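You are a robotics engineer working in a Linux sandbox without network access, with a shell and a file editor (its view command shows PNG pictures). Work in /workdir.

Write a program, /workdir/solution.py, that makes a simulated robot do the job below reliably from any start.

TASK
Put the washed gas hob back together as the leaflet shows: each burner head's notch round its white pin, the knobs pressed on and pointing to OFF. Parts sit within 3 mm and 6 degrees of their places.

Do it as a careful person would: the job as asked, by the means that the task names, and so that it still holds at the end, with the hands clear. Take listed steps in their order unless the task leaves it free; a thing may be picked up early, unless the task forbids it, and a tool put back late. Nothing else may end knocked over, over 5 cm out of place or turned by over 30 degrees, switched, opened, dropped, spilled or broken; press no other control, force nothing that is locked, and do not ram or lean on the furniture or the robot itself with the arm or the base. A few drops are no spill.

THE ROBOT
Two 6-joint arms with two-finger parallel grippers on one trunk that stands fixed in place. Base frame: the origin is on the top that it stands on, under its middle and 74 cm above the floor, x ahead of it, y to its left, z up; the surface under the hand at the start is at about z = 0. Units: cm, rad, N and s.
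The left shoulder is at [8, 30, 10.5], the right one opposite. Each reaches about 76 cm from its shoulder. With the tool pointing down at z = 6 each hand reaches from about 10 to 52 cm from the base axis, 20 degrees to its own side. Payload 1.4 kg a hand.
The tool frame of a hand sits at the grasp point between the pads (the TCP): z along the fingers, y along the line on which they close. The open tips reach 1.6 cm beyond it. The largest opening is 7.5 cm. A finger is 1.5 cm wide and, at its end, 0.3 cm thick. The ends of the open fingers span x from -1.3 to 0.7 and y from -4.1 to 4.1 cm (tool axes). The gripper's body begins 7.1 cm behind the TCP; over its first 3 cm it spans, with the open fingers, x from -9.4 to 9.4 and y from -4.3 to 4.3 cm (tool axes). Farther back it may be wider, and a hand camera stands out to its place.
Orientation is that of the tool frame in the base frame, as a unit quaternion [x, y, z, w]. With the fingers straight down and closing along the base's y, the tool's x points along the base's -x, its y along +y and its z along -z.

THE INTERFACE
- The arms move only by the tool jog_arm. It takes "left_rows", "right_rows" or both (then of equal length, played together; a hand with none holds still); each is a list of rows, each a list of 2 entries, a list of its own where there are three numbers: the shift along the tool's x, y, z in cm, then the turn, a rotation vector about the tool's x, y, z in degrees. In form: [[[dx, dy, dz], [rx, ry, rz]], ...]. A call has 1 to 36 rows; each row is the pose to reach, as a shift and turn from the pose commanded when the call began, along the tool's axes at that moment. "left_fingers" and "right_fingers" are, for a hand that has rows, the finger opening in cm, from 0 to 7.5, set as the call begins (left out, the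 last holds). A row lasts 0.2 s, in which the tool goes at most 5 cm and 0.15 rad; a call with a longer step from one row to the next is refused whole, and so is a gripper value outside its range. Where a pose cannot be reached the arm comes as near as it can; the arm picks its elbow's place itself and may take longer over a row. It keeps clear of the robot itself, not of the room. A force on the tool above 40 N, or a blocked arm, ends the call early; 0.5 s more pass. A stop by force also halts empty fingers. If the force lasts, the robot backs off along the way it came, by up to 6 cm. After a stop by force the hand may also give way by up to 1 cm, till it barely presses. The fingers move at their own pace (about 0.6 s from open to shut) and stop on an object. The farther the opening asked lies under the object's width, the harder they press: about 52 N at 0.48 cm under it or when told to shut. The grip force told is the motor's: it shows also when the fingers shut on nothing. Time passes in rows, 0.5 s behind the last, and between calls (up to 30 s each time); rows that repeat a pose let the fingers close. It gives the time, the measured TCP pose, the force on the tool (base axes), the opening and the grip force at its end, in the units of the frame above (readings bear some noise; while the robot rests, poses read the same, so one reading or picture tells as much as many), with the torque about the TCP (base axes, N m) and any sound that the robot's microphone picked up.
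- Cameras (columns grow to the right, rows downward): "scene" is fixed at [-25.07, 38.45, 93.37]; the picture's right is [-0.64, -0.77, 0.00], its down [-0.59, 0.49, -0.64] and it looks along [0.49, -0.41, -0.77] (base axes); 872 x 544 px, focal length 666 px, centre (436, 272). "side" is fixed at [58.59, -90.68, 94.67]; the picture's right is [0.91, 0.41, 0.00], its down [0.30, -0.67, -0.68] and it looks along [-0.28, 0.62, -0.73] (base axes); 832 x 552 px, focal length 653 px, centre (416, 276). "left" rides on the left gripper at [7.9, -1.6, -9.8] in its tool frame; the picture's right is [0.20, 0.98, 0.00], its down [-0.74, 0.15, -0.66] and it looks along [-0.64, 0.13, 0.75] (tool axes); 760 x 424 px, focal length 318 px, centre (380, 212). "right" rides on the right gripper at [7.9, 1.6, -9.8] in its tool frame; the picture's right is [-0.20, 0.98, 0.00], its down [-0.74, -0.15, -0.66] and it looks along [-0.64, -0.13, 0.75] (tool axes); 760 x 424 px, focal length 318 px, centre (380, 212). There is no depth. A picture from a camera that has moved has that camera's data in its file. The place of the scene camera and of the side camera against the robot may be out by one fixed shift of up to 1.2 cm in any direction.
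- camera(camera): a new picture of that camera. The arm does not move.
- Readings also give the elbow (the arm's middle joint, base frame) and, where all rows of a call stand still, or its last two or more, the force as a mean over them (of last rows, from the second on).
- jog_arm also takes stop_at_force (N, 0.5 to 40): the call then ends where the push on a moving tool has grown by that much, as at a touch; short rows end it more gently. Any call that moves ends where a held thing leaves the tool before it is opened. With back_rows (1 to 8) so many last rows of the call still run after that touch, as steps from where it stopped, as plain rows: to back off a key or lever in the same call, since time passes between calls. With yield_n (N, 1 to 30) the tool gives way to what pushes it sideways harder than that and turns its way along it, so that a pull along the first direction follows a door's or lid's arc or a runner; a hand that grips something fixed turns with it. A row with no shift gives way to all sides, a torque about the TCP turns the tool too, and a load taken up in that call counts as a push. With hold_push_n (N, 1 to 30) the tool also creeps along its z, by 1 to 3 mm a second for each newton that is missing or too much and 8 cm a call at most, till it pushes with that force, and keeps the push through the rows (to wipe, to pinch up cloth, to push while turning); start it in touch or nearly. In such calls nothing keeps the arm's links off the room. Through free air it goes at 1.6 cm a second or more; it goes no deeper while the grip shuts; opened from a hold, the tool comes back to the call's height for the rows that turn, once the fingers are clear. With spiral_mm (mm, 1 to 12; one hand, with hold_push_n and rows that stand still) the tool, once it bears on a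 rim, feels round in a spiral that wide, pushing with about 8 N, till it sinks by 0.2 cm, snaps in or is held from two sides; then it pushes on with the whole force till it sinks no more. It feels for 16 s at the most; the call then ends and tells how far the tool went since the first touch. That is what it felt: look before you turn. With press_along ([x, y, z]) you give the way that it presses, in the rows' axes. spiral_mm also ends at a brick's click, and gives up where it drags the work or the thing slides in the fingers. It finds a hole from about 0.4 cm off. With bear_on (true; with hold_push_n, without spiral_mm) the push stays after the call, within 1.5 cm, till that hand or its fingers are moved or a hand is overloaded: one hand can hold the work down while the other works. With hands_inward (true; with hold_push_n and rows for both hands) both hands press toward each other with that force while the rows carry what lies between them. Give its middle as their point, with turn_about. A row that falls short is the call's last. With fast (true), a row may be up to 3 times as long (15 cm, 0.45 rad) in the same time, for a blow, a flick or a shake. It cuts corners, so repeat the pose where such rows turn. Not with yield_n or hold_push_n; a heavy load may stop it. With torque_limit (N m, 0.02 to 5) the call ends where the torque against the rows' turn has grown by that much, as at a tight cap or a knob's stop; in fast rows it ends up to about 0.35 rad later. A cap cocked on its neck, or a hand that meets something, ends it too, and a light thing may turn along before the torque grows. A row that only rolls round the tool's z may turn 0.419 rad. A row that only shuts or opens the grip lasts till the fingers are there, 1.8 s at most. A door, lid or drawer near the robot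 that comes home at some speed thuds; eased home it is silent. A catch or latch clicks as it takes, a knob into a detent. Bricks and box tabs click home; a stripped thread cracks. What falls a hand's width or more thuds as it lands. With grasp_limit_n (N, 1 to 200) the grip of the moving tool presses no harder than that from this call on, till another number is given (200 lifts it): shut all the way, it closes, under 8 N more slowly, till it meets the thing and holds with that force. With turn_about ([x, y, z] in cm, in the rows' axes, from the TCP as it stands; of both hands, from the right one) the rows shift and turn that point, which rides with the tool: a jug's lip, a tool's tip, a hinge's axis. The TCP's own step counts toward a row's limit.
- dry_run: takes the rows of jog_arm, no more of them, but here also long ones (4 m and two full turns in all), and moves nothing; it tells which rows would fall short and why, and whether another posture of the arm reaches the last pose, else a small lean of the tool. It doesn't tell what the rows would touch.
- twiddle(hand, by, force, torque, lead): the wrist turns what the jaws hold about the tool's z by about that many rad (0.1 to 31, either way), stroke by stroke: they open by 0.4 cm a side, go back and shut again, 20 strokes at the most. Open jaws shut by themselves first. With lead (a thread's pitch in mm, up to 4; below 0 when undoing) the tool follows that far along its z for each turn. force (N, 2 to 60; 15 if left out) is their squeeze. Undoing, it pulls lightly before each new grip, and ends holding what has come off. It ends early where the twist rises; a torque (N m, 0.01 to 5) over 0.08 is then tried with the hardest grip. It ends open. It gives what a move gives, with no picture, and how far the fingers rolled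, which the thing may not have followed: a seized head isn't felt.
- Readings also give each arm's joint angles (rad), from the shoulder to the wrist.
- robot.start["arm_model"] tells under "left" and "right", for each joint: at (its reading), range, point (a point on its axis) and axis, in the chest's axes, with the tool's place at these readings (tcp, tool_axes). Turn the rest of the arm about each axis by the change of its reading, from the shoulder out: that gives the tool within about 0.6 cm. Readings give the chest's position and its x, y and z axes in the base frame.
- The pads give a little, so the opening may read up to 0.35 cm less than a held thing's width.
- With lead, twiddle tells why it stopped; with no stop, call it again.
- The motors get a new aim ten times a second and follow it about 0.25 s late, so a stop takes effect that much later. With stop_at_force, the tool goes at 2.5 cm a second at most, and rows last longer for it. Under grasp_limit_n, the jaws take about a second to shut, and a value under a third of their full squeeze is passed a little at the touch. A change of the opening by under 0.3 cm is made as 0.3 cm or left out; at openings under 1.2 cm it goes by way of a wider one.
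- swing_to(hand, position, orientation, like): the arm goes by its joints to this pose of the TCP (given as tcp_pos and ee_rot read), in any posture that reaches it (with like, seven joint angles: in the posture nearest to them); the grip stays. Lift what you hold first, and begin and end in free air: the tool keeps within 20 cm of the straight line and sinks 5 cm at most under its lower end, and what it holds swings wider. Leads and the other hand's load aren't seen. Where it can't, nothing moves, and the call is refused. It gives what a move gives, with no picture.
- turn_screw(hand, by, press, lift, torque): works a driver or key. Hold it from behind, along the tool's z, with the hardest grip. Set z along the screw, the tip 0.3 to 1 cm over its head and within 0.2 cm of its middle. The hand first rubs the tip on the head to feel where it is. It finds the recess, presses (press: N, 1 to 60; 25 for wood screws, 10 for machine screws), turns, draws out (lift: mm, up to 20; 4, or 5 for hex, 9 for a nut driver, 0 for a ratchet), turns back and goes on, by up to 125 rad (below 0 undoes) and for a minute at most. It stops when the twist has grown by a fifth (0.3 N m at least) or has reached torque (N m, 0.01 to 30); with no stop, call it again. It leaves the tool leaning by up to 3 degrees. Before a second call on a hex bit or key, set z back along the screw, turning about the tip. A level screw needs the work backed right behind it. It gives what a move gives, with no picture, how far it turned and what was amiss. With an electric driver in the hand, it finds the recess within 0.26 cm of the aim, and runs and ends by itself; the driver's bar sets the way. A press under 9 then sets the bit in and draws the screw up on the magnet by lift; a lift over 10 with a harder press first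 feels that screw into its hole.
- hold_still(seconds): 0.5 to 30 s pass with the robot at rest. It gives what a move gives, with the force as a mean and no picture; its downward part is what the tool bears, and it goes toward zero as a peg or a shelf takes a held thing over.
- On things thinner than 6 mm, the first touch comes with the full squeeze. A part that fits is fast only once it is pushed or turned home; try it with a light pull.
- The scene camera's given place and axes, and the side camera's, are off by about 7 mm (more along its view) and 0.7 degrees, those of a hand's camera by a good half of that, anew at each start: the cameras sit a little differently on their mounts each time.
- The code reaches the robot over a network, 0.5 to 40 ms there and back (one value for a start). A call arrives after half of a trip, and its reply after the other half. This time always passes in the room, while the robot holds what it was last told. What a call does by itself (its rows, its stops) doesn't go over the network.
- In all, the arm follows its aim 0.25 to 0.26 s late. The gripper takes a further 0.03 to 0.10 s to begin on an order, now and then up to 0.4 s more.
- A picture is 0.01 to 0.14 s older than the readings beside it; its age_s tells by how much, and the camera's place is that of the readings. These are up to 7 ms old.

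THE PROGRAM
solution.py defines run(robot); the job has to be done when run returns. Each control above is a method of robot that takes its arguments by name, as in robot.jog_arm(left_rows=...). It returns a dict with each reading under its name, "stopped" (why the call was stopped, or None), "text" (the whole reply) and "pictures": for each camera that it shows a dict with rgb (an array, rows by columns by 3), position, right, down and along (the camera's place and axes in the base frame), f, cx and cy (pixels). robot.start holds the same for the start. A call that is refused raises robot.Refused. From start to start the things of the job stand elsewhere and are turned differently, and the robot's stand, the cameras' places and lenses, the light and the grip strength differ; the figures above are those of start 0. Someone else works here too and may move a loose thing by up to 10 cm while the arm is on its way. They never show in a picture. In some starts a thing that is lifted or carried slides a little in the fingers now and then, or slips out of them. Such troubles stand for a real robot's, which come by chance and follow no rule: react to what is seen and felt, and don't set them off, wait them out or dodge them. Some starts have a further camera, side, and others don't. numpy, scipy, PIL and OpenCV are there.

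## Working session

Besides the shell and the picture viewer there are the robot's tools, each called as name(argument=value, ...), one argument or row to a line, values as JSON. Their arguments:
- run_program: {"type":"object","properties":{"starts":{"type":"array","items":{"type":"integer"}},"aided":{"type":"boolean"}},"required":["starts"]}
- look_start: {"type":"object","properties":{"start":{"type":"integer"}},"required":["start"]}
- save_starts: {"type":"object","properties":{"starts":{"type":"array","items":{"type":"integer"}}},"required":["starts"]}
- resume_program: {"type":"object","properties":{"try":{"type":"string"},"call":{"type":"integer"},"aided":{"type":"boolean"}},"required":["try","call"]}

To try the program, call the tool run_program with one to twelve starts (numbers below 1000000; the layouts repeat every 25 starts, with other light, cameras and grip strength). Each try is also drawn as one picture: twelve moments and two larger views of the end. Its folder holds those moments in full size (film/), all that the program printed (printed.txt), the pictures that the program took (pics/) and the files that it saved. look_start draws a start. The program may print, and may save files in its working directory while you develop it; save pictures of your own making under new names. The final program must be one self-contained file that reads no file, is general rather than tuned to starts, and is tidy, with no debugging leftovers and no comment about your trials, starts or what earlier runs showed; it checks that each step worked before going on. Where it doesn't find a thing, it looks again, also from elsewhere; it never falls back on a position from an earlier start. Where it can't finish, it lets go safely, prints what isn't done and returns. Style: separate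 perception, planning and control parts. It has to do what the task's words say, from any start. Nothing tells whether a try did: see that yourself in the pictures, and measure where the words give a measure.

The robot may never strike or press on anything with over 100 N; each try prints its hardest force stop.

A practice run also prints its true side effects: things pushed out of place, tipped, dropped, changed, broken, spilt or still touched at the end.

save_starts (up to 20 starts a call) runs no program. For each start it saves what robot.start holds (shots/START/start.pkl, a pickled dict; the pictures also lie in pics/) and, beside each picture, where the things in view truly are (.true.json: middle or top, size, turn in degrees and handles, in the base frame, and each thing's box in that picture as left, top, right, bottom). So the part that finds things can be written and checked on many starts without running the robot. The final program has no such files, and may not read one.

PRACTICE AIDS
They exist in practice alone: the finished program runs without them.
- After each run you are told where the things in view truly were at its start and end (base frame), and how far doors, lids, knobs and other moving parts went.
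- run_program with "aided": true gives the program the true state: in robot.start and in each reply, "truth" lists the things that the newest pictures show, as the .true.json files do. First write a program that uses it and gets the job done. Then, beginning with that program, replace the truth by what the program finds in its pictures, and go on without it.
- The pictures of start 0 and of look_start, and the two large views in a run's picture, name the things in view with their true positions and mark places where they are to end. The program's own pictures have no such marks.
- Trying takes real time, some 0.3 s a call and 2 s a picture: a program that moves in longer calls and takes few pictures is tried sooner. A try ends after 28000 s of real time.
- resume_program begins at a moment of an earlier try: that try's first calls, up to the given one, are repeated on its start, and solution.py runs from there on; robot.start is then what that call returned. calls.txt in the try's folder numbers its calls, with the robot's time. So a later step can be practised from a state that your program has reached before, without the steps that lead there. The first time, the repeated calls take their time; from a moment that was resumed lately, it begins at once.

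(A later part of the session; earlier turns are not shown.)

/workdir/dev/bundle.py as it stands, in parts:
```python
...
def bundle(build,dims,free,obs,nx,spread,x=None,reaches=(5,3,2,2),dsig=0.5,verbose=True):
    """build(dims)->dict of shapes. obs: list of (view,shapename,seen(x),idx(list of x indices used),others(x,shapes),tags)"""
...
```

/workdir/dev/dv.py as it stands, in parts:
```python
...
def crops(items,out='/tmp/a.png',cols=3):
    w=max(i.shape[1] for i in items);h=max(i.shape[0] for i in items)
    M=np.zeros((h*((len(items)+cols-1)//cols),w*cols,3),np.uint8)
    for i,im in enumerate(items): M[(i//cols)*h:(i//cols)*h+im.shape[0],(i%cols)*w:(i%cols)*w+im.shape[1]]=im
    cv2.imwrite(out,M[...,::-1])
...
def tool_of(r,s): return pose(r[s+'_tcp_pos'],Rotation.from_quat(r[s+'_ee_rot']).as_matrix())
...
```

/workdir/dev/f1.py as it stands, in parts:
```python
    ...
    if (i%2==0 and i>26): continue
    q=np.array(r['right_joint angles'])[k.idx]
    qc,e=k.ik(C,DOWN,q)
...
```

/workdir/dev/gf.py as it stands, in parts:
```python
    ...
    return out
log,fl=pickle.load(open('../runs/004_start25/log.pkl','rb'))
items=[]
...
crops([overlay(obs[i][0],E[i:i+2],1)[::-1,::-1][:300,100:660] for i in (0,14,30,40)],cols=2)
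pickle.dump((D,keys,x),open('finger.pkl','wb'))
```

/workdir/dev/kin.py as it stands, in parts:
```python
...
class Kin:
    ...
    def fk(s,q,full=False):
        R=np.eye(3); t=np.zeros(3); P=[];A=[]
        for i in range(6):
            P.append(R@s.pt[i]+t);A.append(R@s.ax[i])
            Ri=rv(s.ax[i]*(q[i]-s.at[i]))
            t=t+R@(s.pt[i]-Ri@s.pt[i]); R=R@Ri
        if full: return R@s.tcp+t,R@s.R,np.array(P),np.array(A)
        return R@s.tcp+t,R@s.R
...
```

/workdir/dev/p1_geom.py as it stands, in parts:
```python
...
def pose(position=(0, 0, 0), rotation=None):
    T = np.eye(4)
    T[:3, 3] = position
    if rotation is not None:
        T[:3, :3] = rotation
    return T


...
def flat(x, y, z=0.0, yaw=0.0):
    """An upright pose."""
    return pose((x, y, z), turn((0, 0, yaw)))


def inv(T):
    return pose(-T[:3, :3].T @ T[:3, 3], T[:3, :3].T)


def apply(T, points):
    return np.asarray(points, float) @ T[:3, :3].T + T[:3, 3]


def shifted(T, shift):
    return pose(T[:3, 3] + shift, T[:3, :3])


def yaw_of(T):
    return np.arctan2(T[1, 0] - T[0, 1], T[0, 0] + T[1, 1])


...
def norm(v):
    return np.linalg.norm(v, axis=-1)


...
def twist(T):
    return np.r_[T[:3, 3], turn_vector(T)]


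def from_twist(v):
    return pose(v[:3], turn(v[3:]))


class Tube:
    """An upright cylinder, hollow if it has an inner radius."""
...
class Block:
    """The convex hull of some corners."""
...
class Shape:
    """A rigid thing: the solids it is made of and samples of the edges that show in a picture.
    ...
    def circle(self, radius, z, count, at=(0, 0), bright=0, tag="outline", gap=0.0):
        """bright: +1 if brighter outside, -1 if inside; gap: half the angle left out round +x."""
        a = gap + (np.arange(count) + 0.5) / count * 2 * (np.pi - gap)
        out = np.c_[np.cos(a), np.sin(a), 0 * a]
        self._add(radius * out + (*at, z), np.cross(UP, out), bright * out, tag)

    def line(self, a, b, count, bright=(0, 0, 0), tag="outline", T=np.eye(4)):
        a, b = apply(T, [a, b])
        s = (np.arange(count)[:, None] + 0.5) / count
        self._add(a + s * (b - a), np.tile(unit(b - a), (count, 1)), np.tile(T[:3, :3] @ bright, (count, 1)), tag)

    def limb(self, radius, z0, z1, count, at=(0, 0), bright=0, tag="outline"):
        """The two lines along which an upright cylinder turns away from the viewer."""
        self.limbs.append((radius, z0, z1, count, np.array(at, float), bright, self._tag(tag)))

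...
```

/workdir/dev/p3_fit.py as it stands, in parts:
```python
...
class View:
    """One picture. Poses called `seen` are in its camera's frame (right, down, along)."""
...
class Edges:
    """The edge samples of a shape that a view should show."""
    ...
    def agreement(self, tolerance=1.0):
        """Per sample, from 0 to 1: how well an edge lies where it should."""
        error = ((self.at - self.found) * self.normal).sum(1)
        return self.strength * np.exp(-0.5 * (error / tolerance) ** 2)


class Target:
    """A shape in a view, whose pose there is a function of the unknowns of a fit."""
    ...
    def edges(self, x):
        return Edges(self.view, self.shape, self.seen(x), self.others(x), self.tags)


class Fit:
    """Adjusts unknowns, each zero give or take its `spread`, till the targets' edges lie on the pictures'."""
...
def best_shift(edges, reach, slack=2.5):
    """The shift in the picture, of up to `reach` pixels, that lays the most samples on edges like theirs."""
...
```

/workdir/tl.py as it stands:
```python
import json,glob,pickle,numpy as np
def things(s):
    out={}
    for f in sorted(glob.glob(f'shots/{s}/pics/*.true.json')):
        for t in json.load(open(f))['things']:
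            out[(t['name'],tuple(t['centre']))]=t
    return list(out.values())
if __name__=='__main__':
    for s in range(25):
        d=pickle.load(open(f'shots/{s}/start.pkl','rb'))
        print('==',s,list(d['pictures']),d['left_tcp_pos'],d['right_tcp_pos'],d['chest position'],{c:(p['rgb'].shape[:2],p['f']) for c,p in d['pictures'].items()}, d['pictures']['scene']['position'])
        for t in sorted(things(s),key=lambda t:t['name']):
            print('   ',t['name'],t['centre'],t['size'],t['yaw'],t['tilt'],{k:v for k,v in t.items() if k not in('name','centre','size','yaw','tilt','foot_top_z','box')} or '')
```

View /tmp/a.png

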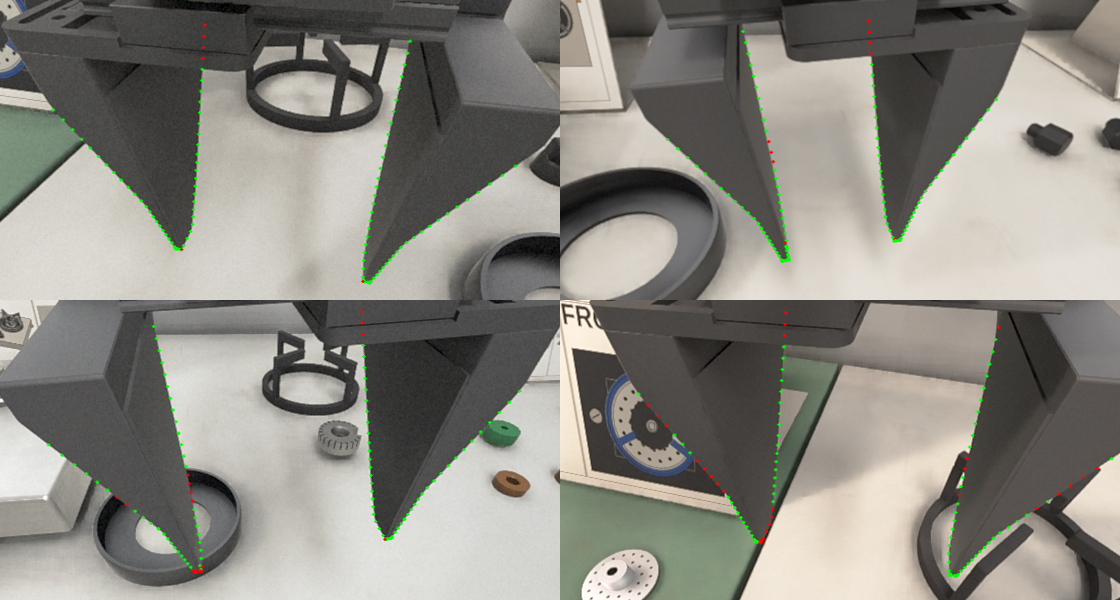

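```bash
cd /workdir/dev; cat > gm.py <<'EOF'
from bundle import *
DIM=dict(H=5.0,hx=12.2,hy=18.7,bev=0.15,bx=3.9,by=9.6,fr=3.1,fh=0.5,fb=0.12,ch=2.5,cLo=1.95,cLi=1.45,cSo=1.35,cSi=0.85,pL=2.35,pS=1.75,pr=0.25,ph=2.8,
 sx=-8.55,sy=6.1,sr=0.3,sh=1.6,sr2=0.22,dy=2.85,dr=0.45,ex=-2.35,ey=2.0,er=0.28,
 rR=5.9,rI=5.6,rH=1.8,rh=3.15,rf=0.2,
 uR=6.9,uI=6.1,uh=0.8,uw=0.3,ut=6.2,ub=5.4,ui=2.2,uo=6.8,uv=6.2,
 kR=1.8,kR2=1.7,kh=1.5,kl=1.7,kw=0.5,kt=2.9,m0=0.5,m1=1.65,mw=0.13,
 CL=2.9,CS=2.3,c0=0.6,c1=1.3,c2=1.5,csL=1.3,csS=0.8,
 HL=2.8,HS=2.25,h0=1.1,h1=2.6,hiL=1.45,hiS=0.9,hsL=1.35,hsS=0.75,hd=1.8,hr=0.42,nL=2.05,nS=1.5,nw=0.45)
def build(d):
    globals().update({'_'+k:v for k,v in d.items()}); S={}
    h=S['hob']=Shape()
    h.solids.append(Block.box((-_hx,_hx),(-_hy,_hy),(-_H,0)))
    for s in (1,-1):
        h.line((s*(_hx-_bev*.3),-_hy+.5,-_bev*.3),(s*(_hx-_bev*.3),_hy-.5,-_bev*.3),30 if s>0 else 1,tag='rim')
        h.line((-_hx+.5,s*(_hy-_bev*.3),-_bev*.3),(_hx-.5,s*(_hy-_bev*.3),-_bev*.3),20,tag='rim')
    h.solids[0]=Block.box((-_hx+.1,_hx-.1),(-_hy+.1,_hy-.1),(-_H,0))
    for s,o,i,p in ((1,_cLo,_cLi,_pL),(-1,_cSo,_cSi,_pS)):
        at=(_bx,s*_by); pin=(_bx-p,s*_by)
        h.solids+=[Tube(_fr,0,_fh-_fb,at=at),Tube(_fr-_fb,0,_fh,at=at),Tube(o,0,_ch,i,at),Tube(_pr,0,_ph,at=pin)]
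        h.circle(_fr,0,36,at,tag='flange'); h.circle(_fr-_fb,_fh,36,at,tag='flange')
        h.circle(o,_ch,28,at,tag='cup');h.circle(i,_ch,28,at,bright=1,tag='cup');h.limb(o,_fh,_ch,5,at,tag='cup');h.circle(o,_fh,24,at,tag='cup')
        h.limb(_pr,_fh,_ph,6,pin,tag='pin')
        at=(_sx,s*_sy)
        h.solids.append(Tube(_sr,0,_sh-.15,at=at));h.limb(_sr,0.1,_sh-.2,6,at,1,'spindle');h.circle(_sr,0,8,at,1,'spindle');h.circle(_sr2,_sh,8,at,0,'spindle')
        h.circle(_dr,0.01,14,(_sx,s*_sy+_dy),1,'dot');h.circle(_er,0.01,10,(_sx+_ex,s*_sy+_ey),1,'dot')
    r=S['ring']=Shape(dark=True)
    r.solids+=[Tube(_rR,0,_rH,_rI),Tube(_rR,0,_rf,_rh)]
    r.circle(_rR,0,60);r.circle(_rR,_rH,60);r.circle(_rh,0,40);r.circle(_rh,_rf,40);r.circle(_rI,_rH,40);r.limb(_rR,0,_rH,3)
    u=S['support']=Shape(dark=True)
    u.solids.append(Tube(_uR,0,_uh,_uI))
    for rr in (_uR,_uI):
        for z in (0,_uh): u.circle(rr,z,56)
    for k in range(4):
        T=flat(0,0,0,k*np.pi/2)
        u.solids+=[Block.box((_ui,_uo),(-_uw,_uw),(_ub,_ut),T),Block.box((_uv,_uo),(-_uw,_uw),(0,_ut),T)]
        for y in (-_uw,_uw):
            u.line((_ui,y,_ut),(_uo,y,_ut),7,T=T);u.line((_ui,y,_ub),(_uv,y,_ub),6,T=T);u.line((_ui,y,_ub),(_ui,y,_ut),1,T=T)
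            u.line((_uo,y,_uh),(_uo,y,_ut),6,T=T);u.line((_uv,y,_uh),(_uv,y,_ub),6,T=T)
        for z in (_ub,_ut): u.line((_ui,-_uw,z),(_ui,_uw,z),1,T=T)
        u.line((_uo,-_uw,_ut),(_uo,_uw,_ut),1,T=T)
    k=S['knob']=Shape(dark=True)
    k.solids+=[Tube(_kR,0,0.2),Tube(_kR2,0,_kh),Block.box((-_kl,_kl),(-_kw,_kw),(_kh,_kt))]
    k.circle(_kR,0,36);k.circle(_kR2,_kh,36);k.limb((_kR+_kR2)/2+.02,0.1,_kh-.1,4)
    for s in (1,-1):
        k.line((-_kl+.1,s*_kw,_kt),(_kl-.1,s*_kw,_kt),10);k.line((s*_kl,-_kw+.1,_kt),(s*_kl,_kw-.1,_kt),3)
        for t in (1,-1): k.line((s*_kl,t*_kw,_kh),(s*_kl,t*_kw,_kt-.1),4)
        k.line((_m0,s*_mw,_kt+.01),(_m1,s*_mw,_kt+.01),5,(0,-s,0),'mark')
    k.line((_m0,-_mw,_kt+.01),(_m0,_mw,_kt+.01),1,(1,0,0),'mark');k.line((_m1,-_mw,_kt+.01),(_m1,_mw,_kt+.01),1,(-1,0,0),'mark')
    for n,R,sp in(('cap_l',_CL,_csL),('cap_s',_CS,_csS)):
        c=S[n]=Shape(dark=True)
        c.solids+=[Tube(R,_c0,_c1),Tube(sp,0,_c0)]
        c.circle(R,_c0,48);c.circle(R,_c1,48);c.limb(R,_c0,_c1,2)
    for n,R,i,sp,nr in(('head_l',_HL,_hiL,_hsL,_nL),('head_s',_HS,_hiS,_hsS,_nS)):
        c=S[n]=Shape()
        c.solids+=[Tube(R,_h0,_h1,i),Tube(sp,0,_h0),Tube(R,_h0,_hd)]
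        g=np.arcsin(_nw/R)
        c.circle(R,_h0,40,gap=g);c.circle(R,_h1,46,gap=g);c.limb(R,_h0,_h1,4);c.circle(i,_h1,28,tag='recess');c.circle(_hr,_hd+.01,12,bright=1,tag='dot')
        for s in (1,-1): c.line((nr,s*_nw,_h1),(R-.1,s*_nw,_h1),3,tag='notch')
        c.line((nr,-_nw,_h1),(nr,_nw,_h1),3,tag='notch')
    return S
KIND={'spill ring':('ring',0),'pan support':('support',45),'hob knob':('knob',90),'large burner cap':('cap_l',0),'small burner cap':('cap_s',0),'large burner head':('head_l',-90),'small burner head':('head_s',-90)}
def finger_shapes():
    out={}
    for s in (1,-1):
        sh=Shape(dark=True)
        lv=[(1.27,-0.52,0.66,0,0.26),(-1.425,-2.62,0.68,0,0.745),(-5.3,-6.49,0.70,0.36,2.353)]
        C=[np.array([(x,s*y,z) for x in (xb,xf) for y in (yi,yo)]) for z,xb,xf,yi,yo in lv]
        for a,b in zip(C,C[1:]):
            sh.solids.append(Block(np.r_[a,b]))
            for i in range(4): sh.line(a[i],b[i],12)
        for i,j in((0,1),(2,3),(0,2),(1,3)): sh.line(C[0][i],C[0][j],2)
        sh.solids.append(Block.box((-8,0.85),(s*0.2,s*2.5),(-9,-5.2)))
        out[s]=sh
    return out
FING=finger_shapes(); BODY=Shape(); BODY.solids.append(Block.box((-9,0.8),(-6.5,6.5),(-12,-6.5)))
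def blockers(X,w): return [(FING[s],inv(X)@pose((0,s*w/2,0))) for s in (1,-1)]+[(BODY,inv(X))]
if __name__=='__main__':
    from tl2 import things
    NOM={'left':from_twist(np.array([7.8615,-1.6266,-9.9682,-0.5995,-0.4878,1.3041])),'right':from_twist(np.array([7.8751,1.626,-9.7233,-0.5151,-0.6325,1.6897]))}
    _,keys,xf=pickle.load(open('finger.pkl','rb'))
    X={s:NOM[s]@from_twist(xf[6*keys.index((25,s)):][:6]) for s in NOM}
    log,fl=pickle.load(open('../runs/004_start25/log.pkl','rb'))
    world=[(KIND[t['name']][0],flat(*t['centre'][:2],0,rad(t['yaw']+KIND[t['name']][1]))) for t in things(0) if t['name'] in KIND]
    dims=pickle.load(open('dims.pkl','rb'))[0] if os.path.exists('dims.pkl') else {}
    dims={**DIM,**dims}; S=build(dims)
    log=[l for l in log if l['name']!='fingers']
    x=np.zeros(4+6*len(log)); obs=[]; first=[]
    hob=lambda x:flat(38.4+x[0],-23.6+x[1],5+x[2],rad(-2)+x[3])
    if os.path.exists('dims.pkl'): x=pickle.load(open('dims.pkl','rb'))[1]
    for j,l in enumerate(log):
        v=View(l['pic']); s=l['side']; v.blockers=blockers(X[s],7.5); T=tool_of(l['reading'],s); i=4+6*j
        cam=(lambda T,X,i:lambda x:T@from_twist(x[i:i+6])@X)(T,X[s],i)
        items=[(n,(lambda W:lambda x:W)(W)) for n,W in world]+[('hob',hob)]
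        items=[(n,W) for n,W in items if norm((inv(cam(x))@W(x))[:3,3])<(45 if n=='hob' else 36) and len(Edges(v,S[n],inv(cam(x))@W(x)).at)>10]
        oth=lambda n0,W0,items=items,cam=cam:(lambda x,S:[(S[n],inv(cam(x))@W(x)) for n,W in items if W is not W0])
        mine=[(v,n,(lambda W,cam:lambda x:inv(cam(x))@W(x))(W,cam),[0,1,2,3]*(n=='hob')+list(range(i,i+6)),oth(n,W),None) for n,W in items]
        if not os.path.exists('dims.pkl') or len(sys.argv)>1:
            def full(y):
                xx=x.copy(); xx[i:i+6]=y; return xx
            tg=[Target(v,S[o[1]],(lambda o:lambda y:o[2](full(y)))(o)) for o in mine]
            cands=[x[i:i+6]]+([x[i-6:i]] if j else [])
            for e in [t.edges(np.zeros(6)) for t in tg if t.shape is S[l['name'] if l['name'] in S else 'hob']]:
                sh=best_shift(e,40); d=apply(inv(cam(0*x))@np.eye(4),[0,0,0]); z=apply(tg[0].seen(np.zeros(6)),[0,0,0])[2]
                for r in (12,18): cands.append(np.r_[-X[s][:3,:3]@np.r_[sh/v.f*r,0],0,0,0])
            fs=[Fit(tg,[.6]*3+[.06]*3,start=c,reaches=(14,10,7,4,3)) for c in cands]
            f=max(fs,key=lambda f:f.score); x[i:i+6]=f.x
        first.append(len(obs)); obs+=mine
    fixed=['H','bev','csL','csS','hsL','hsS','c2','fb']
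    dims,x,E=bundle(build,dims,[k for k in dims if k not in fixed],obs,len(x),[2,2,2,.1]+([.6]*3+[.06]*3)*len(log),x,reaches=(5,4,3,2,2),dsig=.3)
    print('hob',hob(x)[:3,3],np.degrees(yaw_of(hob(x))))
    first.append(len(obs))
    for j,l in enumerate(log):
        es=E[first[j]:first[j+1]]
        print(j,l['name'],np.array(l['reading'][l['side']+'_joint angles'])[[0,1,3,4,5,6]],x[4+6*j:][:6]*[1,1,1,57.3,57.3,57.3],np.concatenate([e.agreement() for e in es]).mean().round(2))
    pickle.dump((dims,x),open('dims.pkl','wb'))
    pickle.dump([(obs[first[j]][0].rgb,[(o[1],o[2](x),e.at,e.agreement()) for o,e in zip(obs[first[j]:first[j+1]],E[first[j]:first[j+1]])]) for j in range(len(log))],open('/tmp/ov.pkl','wb'))
EOF
sed 's#shots/#/workdir/shots/#' ../tl.py > tl2.py; rm -f dims.pkl; time python3 gm.py >/dev/null; python3 gm.py again
```

```text
reach 5 median |r| 0.495
reach 4 median |r| 0.441
reach 3 median |r| 0.386
reach 2 median |r| 0.322
reach 2 median |r| 0.312
hx=12.586(±0.02), hy=19.101(±0.02), bx=3.858, by=9.748, fr=3.238, fh=0.358, ch=2.310, cLo=2.001, cLi=1.447, cSo=1.373, cSi=0.827, pL=2.545, pS=1.944, pr=0.269, ph=2.795(±0.30), sx=-8.783(±0.02), sy=6.119, sr=0.282, sh=1.550, sr2=0.084, dy=2.868, dr=0.509, ex=-2.200, ey=1.963, er=0.230, rR=5.908, rI=5.919, rH=1.193(±0.07), rh=3.140, rf=0.001, uR=6.928, uI=6.119, uh=0.978(±0.02), uw=0.363, ut=5.959(±0.02), ub=4.912(±0.02), ui=2.063, uo=6.894, uv=6.251, kR=1.779, kR2=1.671, kh=1.278(±0.03), kl=1.599, kw=0.458, kt=2.901, m0=0.141(±0.02), m1=1.455(±0.02), mw=0.182, CL=2.876, CS=2.316, c0=0.539(±0.03), c1=1.213, HL=2.913, HS=2.291, h0=1.078, h1=2.483, hiL=1.629, hiS=1.025, hd=1.698, hr=0.471, nL=2.004, nS=1.389, nw=0.498
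hob [ 38.57 -23.26   5.01] -1.9339339516813614
0 hob [0.28 0.23 1.61 0.96 1.54 0.78] [-0.49 -0.53 -1.33 -0.69 -2.95 -0.77] 0.39
1 hob [ 0.49  0.21  1.65  0.95  1.6  -0.93] [ 1.44 -1.05 -0.77  3.48 -0.01 -0.08] 0.7
2 hob [ 0.16  0.07  1.7   1.02  1.58 -0.01] [ 0.08 -2.04 -0.67  2.12 -3.25 -0.19] 0.76
3 hob [-0.08  0.59  1.09  1.45  1.57  0.01] [ 0.15 -2.16 -0.39  3.32 -2.75  1.65] 0.23
4 hob [-0.2   0.1   1.77  0.93  1.54  0.92] [-0.    0.39 -0.03 -0.66 -3.45 -1.34] 0.2
5 hob [ 0.04  0.09  1.78  0.93  1.61 -0.92] [ 2.2  -1.66 -0.66  3.75 -0.67  0.23] 0.77
6 hob [0.04 0.07 1.75 1.07 1.54 1.62] [-1.48  0.78 -1.36 -2.73 -1.53  2.05] 0.35
7 hob [ 0.28  0.06  1.75  1.08  1.59 -1.62] [ 1.31  0.46 -0.58  1.79  2.82  3.04] 0.47
8 hob [ 0.2  -0.04  1.73  1.29  1.57 -0.01] [ 0.39 -1.73 -0.44  1.93 -3.52 -0.11] 0.61
9 hob [ 0.21  0.17  1.7   1.29  1.58 -0.  ] [ 0.41 -1.87 -0.08  1.63 -3.42  0.23] 0.56
10 hob [0.34 0.1  1.84 1.13 1.56 0.58] [-0.53 -1.45 -0.23 -0.37 -3.79 -0.1 ] 0.66
11 hob [ 0.12 -0.    1.94  1.12  1.58 -0.57] [ 0.6   0.22  0.11  3.06 -2.35  1.16] 0.29
12 hob [ 0.23 -0.37  2.24  0.84  1.56 -0.01] [ 0.25 -1.73 -0.78  1.93 -3.3  -0.  ] 0.6
13 hob [ 0.12 -0.15  1.9   1.22  1.56  1.3 ] [-1.22 -0.01 -0.96 -1.23 -2.42  1.67] 0.49
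14 hob [ 0.3  -0.15  1.9   1.23  1.58 -1.3 ] [-0.49 -0.12 -0.18  2.53  1.92 -0.11] 0.38
15 via [ 0.01 -0.34  2.04  1.26  1.58 -0.01] [-1.08 -1.97  0.21  0.38 -1.64 -3.09] 0.32
16 head_l [ 0.79  0.01  1.96  1.18  1.57 -0.  ] [-1.19  0.84  0.34  3.77  0.47  0.93] 0.45
17 head_l [ 0.52 -0.28  2.25  1.01  1.53  0.95] [ 0.22  0.61  0.11 -1.89 -3.   -2.07] 0.6
18 head_l [ 1.06 -0.29  2.26  1.01  1.61 -0.95] [-1.44 -0.7  -0.07 -0.08 -0.48 -2.29] 0.59
19 head_l [ 0.8  -0.44  2.27  0.96  1.58 -0.  ] [-1.07  0.79 -0.09  1.46 -0.86 -0.65] 0.43
20 cap_l [ 0.46 -0.2   2.2   1.15  1.58  0.  ] [-0.49  0.35  0.34  0.58 -2.93 -2.01] 0.5
21 cap_l [ 0.08 -0.51  2.42  1.07  1.51  0.84] [-0.07  0.08  0.18 -1.07 -2.73 -2.08] 0.44
22 cap_l [ 0.84 -0.53  2.42  1.06  1.63 -0.84] [-1.15 -0.16 -0.06  2.44 -1.9  -1.29] 0.47
23 head_s [-0.08 -0.34  2.26  1.22  1.58 -0.  ] [-0.13 -0.21  0.34  1.36 -3.38 -1.87] 0.54
24 knob [-0.79 -0.35  2.26  1.23  1.57  0.01] [-0.22 -1.13  0.35  1.17 -3.4  -1.92] 0.76
25 support [-1.3   0.45  1.18  1.5   1.57 -0.  ] [-0.65 -1.64  0.56  0.96 -2.75 -1.62] 0.96
26 support [-1.43  0.13  1.65  1.19  1.55  1.09] [-1.72 -0.23  0.39 -1.75 -1.96 -1.64] 0.94
27 support [-1.18  0.13  1.66  1.19  1.59 -1.09] [ 1.17 -1.15  0.16  3.02 -0.71 -1.23] 0.95
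28 support [-1.3  -0.04  1.79  1.06  1.58 -0.01] [-0.49 -1.63  0.19  0.88 -2.69 -1.36] 0.94
29 support [-1.3  -0.68  2.29  0.84  1.57  0.  ] [-0.51 -1.63 -0.19  1.26 -2.99 -1.22] 0.94
30 ring [-0.54  0.53  1.22  1.39  1.57 -0.  ] [ 0.02 -0.51  0.23  1.99 -3.38 -0.06] 0.58
31 ring [-0.67  0.23  1.7   1.05  1.55  1.09] [-0.42 -0.52  0.04 -2.51 -3.94 -0.1 ] 0.73
32 ring [-0.41  0.22  1.7   1.05  1.59 -1.08] [ 0.26 -0.4  -0.39  2.96  0.56 -0.9 ] 0.59
33 ring [-0.54  0.06  1.83  0.91  1.58 -0.01] [ 0.2  -0.49 -0.41  1.91 -3.95 -1.38] 0.5
34 ring [-0.54 -0.57  2.39  0.63  1.58 -0.  ] [-0.24 -0.75 -0.62  0.84 -3.68 -1.67] 0.48
35 cap_s [ 0.66 -0.14  2.17  1.11  1.56 -0.01] [-0.16 -0.9  -0.08  0.88 -2.6   0.65] 0.76
36 cap_s [ 1.03 -0.46  2.43  1.01  1.62 -0.85] [-1.4  -0.46  0.06 -2.04 -2.27  0.77] 0.79
37 cap_s [ 0.28 -0.46  2.43  1.    1.5   0.85] [ 0.36 -0.39 -0.09  3.1  -1.91  1.16] 0.73
real	0m47.851s
user	0m56.278s
sys	0m1.171s
```

```bash
cd /workdir/dev; cat > ov.py <<'EOF'
from dv import *
ov=pickle.load(open('/tmp/ov.pkl','rb'))
def draw(j,k=1,name=None,r=None):
    rgb,items=ov[j]
    im=cv2.resize((255*(rgb/255)**0.7).astype(np.uint8),None,fx=k,fy=k,interpolation=cv2.INTER_CUBIC)
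    c=None
    for n,T,at,ag in items:
        if n==name and len(at) and (c is None or len(at)>c[1]): c=((at.min(0)+at.max(0))/2,len(at))
        for p,a in zip(at,ag): cv2.circle(im,tuple(np.round(((p+.5)*k-.5)*8).astype(int)),8,(0,255,0) if a>0.4 else (255,0,0),-1,cv2.LINE_AA,3)
    if name:
        u,v=(c[0]*k).astype(int); im=cv2.copyMakeBorder(im,r,r,r,r,cv2.BORDER_CONSTANT)[v:v+2*r,u:u+2*r]
    return im[::-1,::-1]
if __name__=='__main__':
    crops([draw(int(a)) for a in sys.argv[1:]],cols=2)
EOF
python3 ov.py 2 9 17 23
```

```text
(no output)
```

View /tmp/a.png

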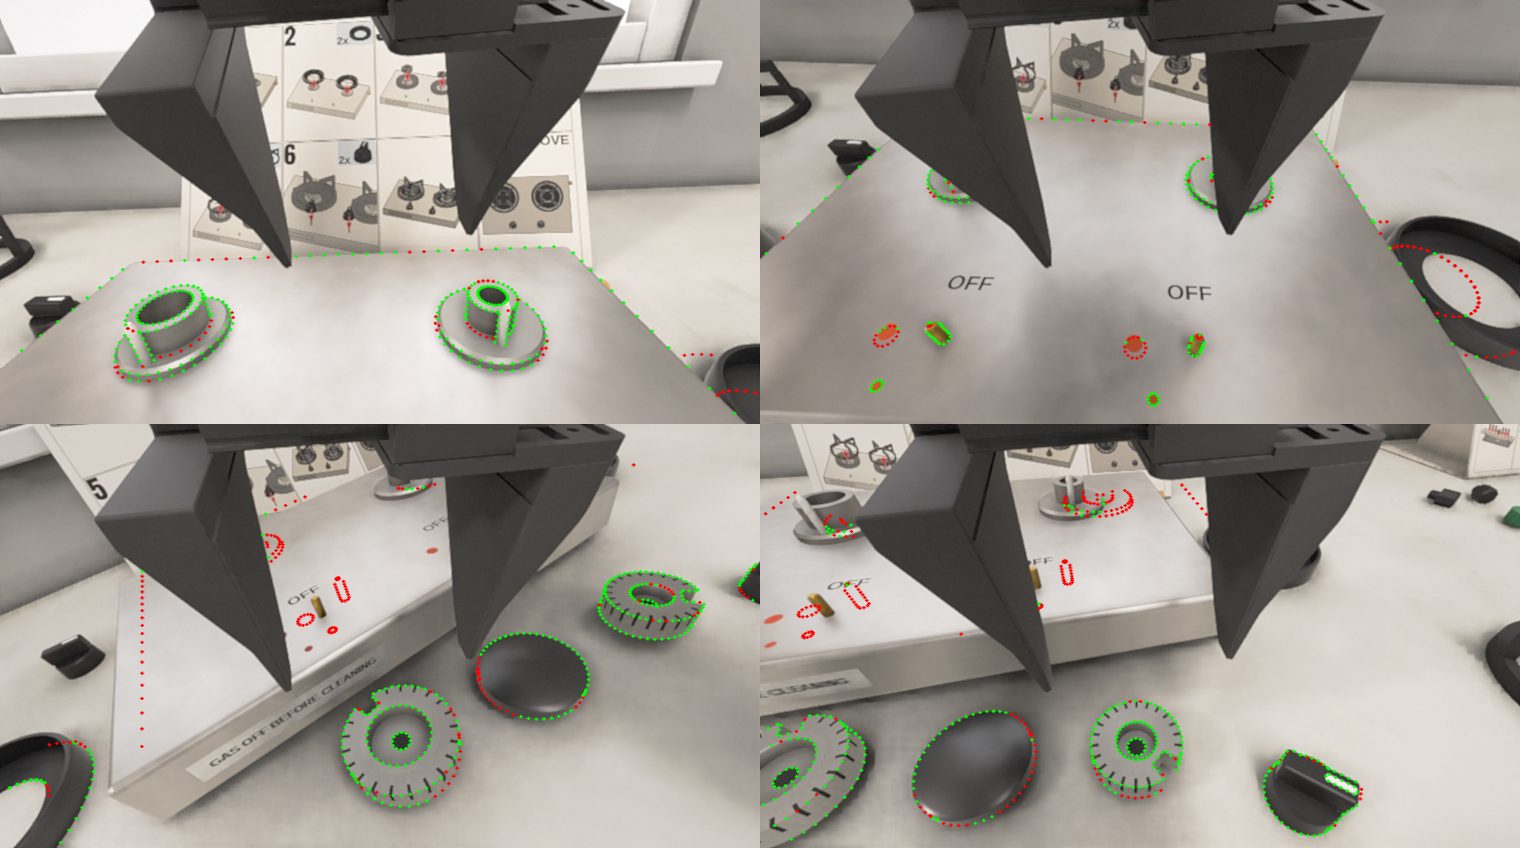

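```bash
cd /workdir/dev; python3 - <<'EOF'
import pickle,numpy as np
d,x=pickle.load(open('dims.pkl','rb'))
d.update(rI=5.65,rH=1.8,rf=0.2,dy=3.0,dr=0.45,sr2=0.2,ut=6.2,ub=5.2)
x[1]+=2.0; x[4:]=0
pickle.dump((d,x),open('dims.pkl','wb'))
EOF
sed -i "s/            fs=\[Fit(tg/            q=np.array(l['reading'][s+'_joint angles'])[6]; w=rad(np.array([1.9*np.cos(q)-3.2*np.sin(q),-3.2*np.cos(q)-1.9*np.sin(q),-1.0])); cands+=[np.r_[0,0,0,w],np.r_[0,0,.4,w],np.r_[0,0,-.4,w]]\n            fs=[Fit(tg/" gm.py
sed -i "s/fixed=\['H'/fixed=['rI','H'/" gm.py
python3 gm.py again >/dev/null;python3 gm.py again >/dev/null; python3 gm.py again
```

```text
reach 5 median |r| 0.329
reach 4 median |r| 0.317
reach 3 median |r| 0.287
reach 2 median |r| 0.254
reach 2 median |r| 0.245
hx=12.322, hy=18.732, bx=3.788, by=9.537, fr=3.168, fh=0.392, ch=2.308, cLo=1.950, cLi=1.413, cSo=1.346, cSi=0.818, pL=2.490, pS=1.883, pr=0.255, ph=2.798(±0.30), sx=-8.557, sy=6.021, sr=0.279, sh=1.387, sr2=0.193, dy=2.876, dr=0.294, ex=-2.172, ey=1.926, er=0.227, rR=5.840, rH=1.657, rh=3.123, rf=0.006, uR=6.922, uI=6.116, uh=0.983, uw=0.365, ut=5.970(±0.02), ub=4.937(±0.02), ui=2.056, uo=6.884, uv=6.243, kR=1.768, kR2=1.682, kh=1.297(±0.03), kl=1.603, kw=0.461, kt=2.933, m0=0.152(±0.02), m1=1.463(±0.02), mw=0.184, CL=2.893, CS=2.324, c0=1.308, c1=1.308, HL=2.916, HS=2.296, h0=1.143, h1=2.540, hiL=1.633, hiS=1.022, hd=1.755, hr=0.469, nL=2.003, nS=1.415, nw=0.505
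hob [ 38.35 -21.05   4.97] -0.08071417323829994
0 hob [0.28 0.23 1.61 0.96 1.54 0.78] [-0.05  0.39 -0.05 -0.7  -3.44 -1.89] 0.71
1 hob [ 0.49  0.21  1.65  0.95  1.6  -0.93] [-0.81 -0.23 -0.23  3.09 -0.54 -1.71] 0.71
2 hob [ 0.16  0.07  1.7   1.02  1.58 -0.01] [-0.33  0.19 -0.19  1.31 -3.22 -1.99] 0.79
3 hob [-0.08  0.59  1.09  1.45  1.57  0.01] [-0.19 -0.16  0.32  1.24 -2.86 -2.  ] 0.68
4 hob [-0.2   0.1   1.77  0.93  1.54  0.92] [-0.25 -0.1  -0.18 -1.54 -2.6  -1.85] 0.78
5 hob [ 0.04  0.09  1.78  0.93  1.61 -0.92] [-0.13 -0.29 -0.36  3.27 -0.94 -1.48] 0.76
6 hob [0.04 0.07 1.75 1.07 1.54 1.62] [ 0.05  0.05 -0.24 -3.1  -1.15 -1.91] 0.69
7 hob [ 0.28  0.06  1.75  1.08  1.59 -1.62] [-0.29 -0.44 -0.46  3.2   1.58 -1.48] 0.73
8 hob [ 0.2  -0.04  1.73  1.29  1.57 -0.01] [-0.27  0.2   0.04  1.5  -3.36 -1.97] 0.77
9 hob [ 0.21  0.17  1.7   1.29  1.58 -0.  ] [-0.26  0.1   0.23  1.55 -3.34 -1.68] 0.71
10 hob [0.34 0.1  1.84 1.13 1.56 0.58] [-0.1   0.37  0.17 -0.31 -3.69 -1.76] 0.73
11 hob [ 0.12 -0.    1.94  1.12  1.58 -0.57] [-0.29  0.02 -0.03  2.91 -2.09 -1.8 ] 0.71
12 hob [ 0.23 -0.37  2.24  0.84  1.56 -0.01] [-0.35  0.14 -0.3   1.42 -3.45 -1.72] 0.79
13 hob [ 0.12 -0.15  1.9   1.22  1.56  1.3 ] [ 0.2  -0.03 -0.12 -3.11 -2.38 -2.16] 0.81
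14 hob [ 0.3  -0.15  1.9   1.23  1.58 -1.3 ] [-0.45 -0.28 -0.33  3.68  0.46 -1.63] 0.79
15 via [ 0.01 -0.34  2.04  1.26  1.58 -0.01] [-0.16 -0.09 -0.08  1.34 -3.35 -1.9 ] 0.77
16 head_l [ 0.79  0.01  1.96  1.18  1.57 -0.  ] [-0.79  0.69  0.24  1.78 -3.21 -1.62] 0.71
17 head_l [ 0.52 -0.28  2.25  1.01  1.53  0.95] [ 0.25  0.61  0.05 -1.88 -3.2  -2.15] 0.75
18 head_l [ 1.06 -0.29  2.26  1.01  1.61 -0.95] [-1.45 -0.39 -0.05  3.66 -0.5  -1.42] 0.79
19 head_l [ 0.8  -0.44  2.27  0.96  1.58 -0.  ] [-0.81  0.82 -0.02  1.58 -3.18 -1.96] 0.78
20 cap_l [ 0.46 -0.2   2.2   1.15  1.58  0.  ] [-0.42  0.46  0.23  1.57 -3.64 -1.77] 0.81
21 cap_l [ 0.08 -0.51  2.42  1.07  1.51  0.84] [-0.    0.03  0.05 -1.63 -3.38 -2.21] 0.79
22 cap_l [ 0.84 -0.53  2.42  1.06  1.63 -0.84] [-1.21 -0.06 -0.14  3.41 -1.4  -1.39] 0.81
23 head_s [-0.08 -0.34  2.26  1.22  1.58 -0.  ] [-0.1  -0.22  0.28  1.38 -3.68 -1.83] 0.78
24 knob [-0.79 -0.35  2.26  1.23  1.57  0.01] [-0.24 -1.13  0.31  1.19 -3.25 -1.93] 0.85
25 support [-1.3   0.45  1.18  1.5   1.57 -0.  ] [-0.67 -1.64  0.57  0.96 -2.7  -1.62] 0.96
26 support [-1.43  0.13  1.65  1.19  1.55  1.09] [-1.74 -0.24  0.4  -1.76 -1.9  -1.64] 0.95
27 support [-1.18  0.13  1.66  1.19  1.59 -1.09] [ 1.15 -1.15  0.17  3.   -0.65 -1.25] 0.95
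28 support [-1.3  -0.04  1.79  1.06  1.58 -0.01] [-0.52 -1.63  0.2   0.88 -2.62 -1.36] 0.93
29 support [-1.3  -0.68  2.29  0.84  1.57  0.  ] [-0.54 -1.63 -0.18  1.26 -2.93 -1.23] 0.95
30 ring [-0.54  0.53  1.22  1.39  1.57 -0.  ] [-0.11 -0.7   0.29  0.93 -3.03 -1.98] 0.88
31 ring [-0.67  0.23  1.7   1.05  1.55  1.09] [-0.56 -0.36 -0.   -1.62 -3.04  0.1 ] 0.93
32 ring [-0.41  0.22  1.7   1.05  1.59 -1.08] [ 0.36 -0.27 -0.22  3.72 -0.4  -1.15] 0.79
33 ring [-0.54  0.06  1.83  0.91  1.58 -0.01] [ 0.12 -0.65 -0.25  1.17 -3.92 -2.22] 0.71
34 ring [-0.54 -0.57  2.39  0.63  1.58 -0.  ] [-0.59 -0.79 -0.65  0.74 -2.56 -1.32] 0.67
35 cap_s [ 0.66 -0.14  2.17  1.11  1.56 -0.01] [-0.32 -0.88  0.1   0.78 -2.79  0.7 ] 0.86
36 cap_s [ 1.03 -0.46  2.43  1.01  1.62 -0.85] [-1.37 -0.39 -0.08 -1.54 -2.56  0.64] 0.85
37 cap_s [ 0.28 -0.46  2.43  1.    1.5   0.85] [ 0.33 -0.44 -0.24  2.77 -1.42  0.92] 0.79
```

```bash
cd /workdir/dev; cat > k1.py <<'EOF'
from kin import *
import pickle
np.set_printoptions(suppress=True,linewidth=200,precision=3)
for s in (0,9,24):
  st=pickle.load(open(f'../shots/{s}/start.pkl','rb'))
  for side in ('left','right'):
    k=Kin(st,side); p,R,P,A=k.fk(np.array([0,0,np.pi/2,0,np.pi/2,0]),True)
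    if s==0 or side=='right': print(side,p,R.ravel(),P.ravel(),A.ravel().round(2))
EOF
python3 k1.py
cat > e1.py <<'EOF'
from dv import *
from kin import Kin
from scipy.optimize import least_squares
dims,x=pickle.load(open('dims.pkl','rb'))
log=[l for l in pickle.load(open('../runs/004_start25/log.pkl','rb'))[0] if l['name']!='fingers']
k=Kin(pickle.load(open('../shots/0/start.pkl','rb')),'right')
D=[(np.array(l['reading']['right_joint angles'])[k.idx],x[4+6*j:][:6],j,tool_of(l['reading'],'right')) for j,l in enumerate(log) if l['side']=='right' and j not in(31,32,33,34)]
print('fk vs reading',np.std([k.fk(q)[0]-T[:3,3] for q,e,j,T in D],0),np.mean([k.fk(q)[0]-T[:3,3] for q,e,j,T in D],0))
def pred(p,q,mode):
    tcp,R,P,A=k.fk(q,True); dq=p[:6].copy()
    if mode>0:
        lever=np.array([np.cross(tcp-P[i],[0,0,-1])@A[i] for i in range(6)])/30
        dq+=p[12:18]*lever
    T0=pose(tcp,R); T1=pose(*k.fk(q+dq))
    return twist(inv(T0)@shifted(T1,p[6:9])@pose(p[9:12]))
for mode in (0,1):
    def res(p): return np.r_[np.concatenate([(pred(p,q,mode)-e)*[10,10,10,200,200,200] for q,e,j,T in D]),p/np.r_[[.1]*6,[3]*3,[.1]*3,[.02]*6]]
    r=least_squares(res,np.zeros(18),loss='soft_l1'); p=r.x
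    print(np.degrees(p[:6]),p[6:12],np.degrees(p[12:]))
    R=np.array([(e-pred(p,q,mode))*[1,1,1,57,57,57] for q,e,j,T in D]); print('rms',R.std(0))
print(np.c_[[d[2] for d in D],R][::2])
EOF
python3 e1.py
```

```text
left [56.538 30.006 38.503] [-0. -0.  1.  0.  1.  0. -1.  0. -0.] [ 6.01  30.     6.41   8.01  29.997 10.5    8.011 29.998 36.904 32.509 29.999 42.906 39.907 30.001 46.853 43.441 30.002 42.907] [ 0.  0. -1. -0.  1.  0. -0.  1. -0. -0.  1. -0.  0. -0.  1. -1. -0.  0.]
right [ 56.538 -29.996  38.494] [-0. -0.  1. -0.  1.  0. -1. -0. -0.] [  6.01  -30.      6.41    8.01  -29.995  10.5     8.009 -29.999  36.907  32.51  -29.998  42.899  39.907 -29.996  46.85   43.434 -30.002  42.893] [ 0.  0.  1.  0.  1.  0.  0.  1.  0.  0.  1.  0. -0. -0. -1.  1.  0. -0.]
right [ 56.529 -30.009  38.514] [ 0.  0.  1.  0.  1. -0. -1.  0.  0.] [  5.99  -30.      6.42    7.99  -29.997  10.51    7.993 -30.     36.912  32.493 -30.001  42.92   39.893 -30.003  46.866  43.423 -30.006  42.921] [ 0.  0.  1.  0.  1.  0.  0.  1.  0.  0.  1.  0.  0. -0. -1.  1. -0.  0.]
right [ 56.528 -30.021  38.515] [ 0. -0.  1. -0.  1.  0. -1. -0.  0.] [  6.    -30.02    6.41    8.004 -30.015  10.5     7.995 -30.015  36.899  32.495 -30.012  42.906  39.9   -30.013  46.857  43.425 -30.023  42.91 ] [ 0.  0.  1. -0.  1.  0. -0.  1. -0. -0.  1.  0.  0.  0. -1.  1.  0.  0.]
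fk vs reading [0.02 0.02 0.02] [ 0.01 -0.   -0.01]
[-0.01  0.11  0.02 -3.35  1.32 -1.81] [-1.28  0.42 -0.03 -0.    0.02 -0.04] [0. 0. 0. 0. 0. 0.]
rms [0.07 0.06 0.1  0.27 0.3  0.22]
[-0.02 -0.38  0.51 -3.4   1.31 -1.82] [-1.26  0.43  0.04 -0.01  0.02  0.02] [ 0.    0.43 -0.42  0.7   0.19  0.51]
rms [0.07 0.06 0.1  0.24 0.26 0.21]
[[ 0.   -0.09  0.05 -0.01  0.42 -0.3  -0.01]
 [ 2.   -0.08  0.07 -0.04 -0.08 -0.11 -0.23]
 [ 4.   -0.02  0.09 -0.    0.06  0.36  0.05]
 [ 6.   -0.03  0.05 -0.07  0.03  0.11 -0.04]
 [ 8.   -0.02  0.04 -0.01  0.11 -0.11 -0.21]
 [10.   -0.06 -0.04 -0.03  0.32 -0.22  0.03]
 [12.   -0.01 -0.05 -0.01  0.01 -0.23  0.07]
 [14.    0.02 -0.   -0.07  0.21  0.02  0.08]
 [16.    0.01  0.01 -0.01  0.4   0.13  0.15]
 [18.   -0.04  0.08  0.03  0.18  0.33  0.2 ]
 [20.    0.02  0.02  0.01  0.21 -0.22 -0.04]
 [22.   -0.02  0.12  0.   -0.01 -0.16  0.16]
 [24.   -0.04 -0.03  0.08 -0.16  0.22 -0.18]
 [26.    0.03 -0.04  0.28  0.37  0.79  0.19]
 [28.    0.12 -0.01  0.21 -0.52  0.53  0.39]
 [30.   -0.02  0.1  -0.04 -0.44  0.11 -0.19]]
```

```bash
cd /workdir/dev; python3 - <<'EOF'
from ov import *
def rect(j,name,z,R=3.3,k=60):
    rgb,items=ov[j]; T=[t for n,t,a,g in items if n==name][0]
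    g=np.arange(-R,R,1/k); X,Y=np.meshgrid(g,-g); P=apply(T,np.stack([X,Y,0*X+z],-1))
    uv=(317.7*P[...,:2]/P[...,2:]+[379.5,211.5]).astype(np.float32)
    im=cv2.remap(rgb,uv,None,cv2.INTER_CUBIC).astype(np.uint8)
    a=np.arange(720)*np.pi/360; r=(2.75 if name=='head_l' else 2.13)
    P=apply(T,np.c_[r*np.cos(a),r*np.sin(a),z+0*a]); uv=(317.7*P[:,:2]/P[:,2:]+[379.5,211.5]).astype(np.float32)
    p=cv2.remap(rgb[...,1],uv[None],None,cv2.INTER_CUBIC)[0]
    from scipy.signal import find_peaks
    print(name,find_peaks(-p,prominence=25,distance=12)[0]/2)
    return im
crops([draw(29,3,'support',200),draw(26,2,'support',200),draw(37,3,'cap_s',200),draw(24,5,'knob',200),draw(30,2,'ring',200),draw(22,3,'cap_l',200),rect(17,'head_l',2.56),rect(23,'head_s',2.56)],cols=4)
EOF
```

```text
head_l [ 29.5  46.5  63.   80.   96.5 113.5 130.  147.  164.  180.5 197.5 214.  230.5 247.  264.  280.5 297.5 314.5 331. ]
head_s [ 33.5  49.5  65.5  82.   98.5 114.5 130.5 147.  164.  180.  196.5 213.  229.  245.5 261.5 278.  294.  310.5 326.5]
```

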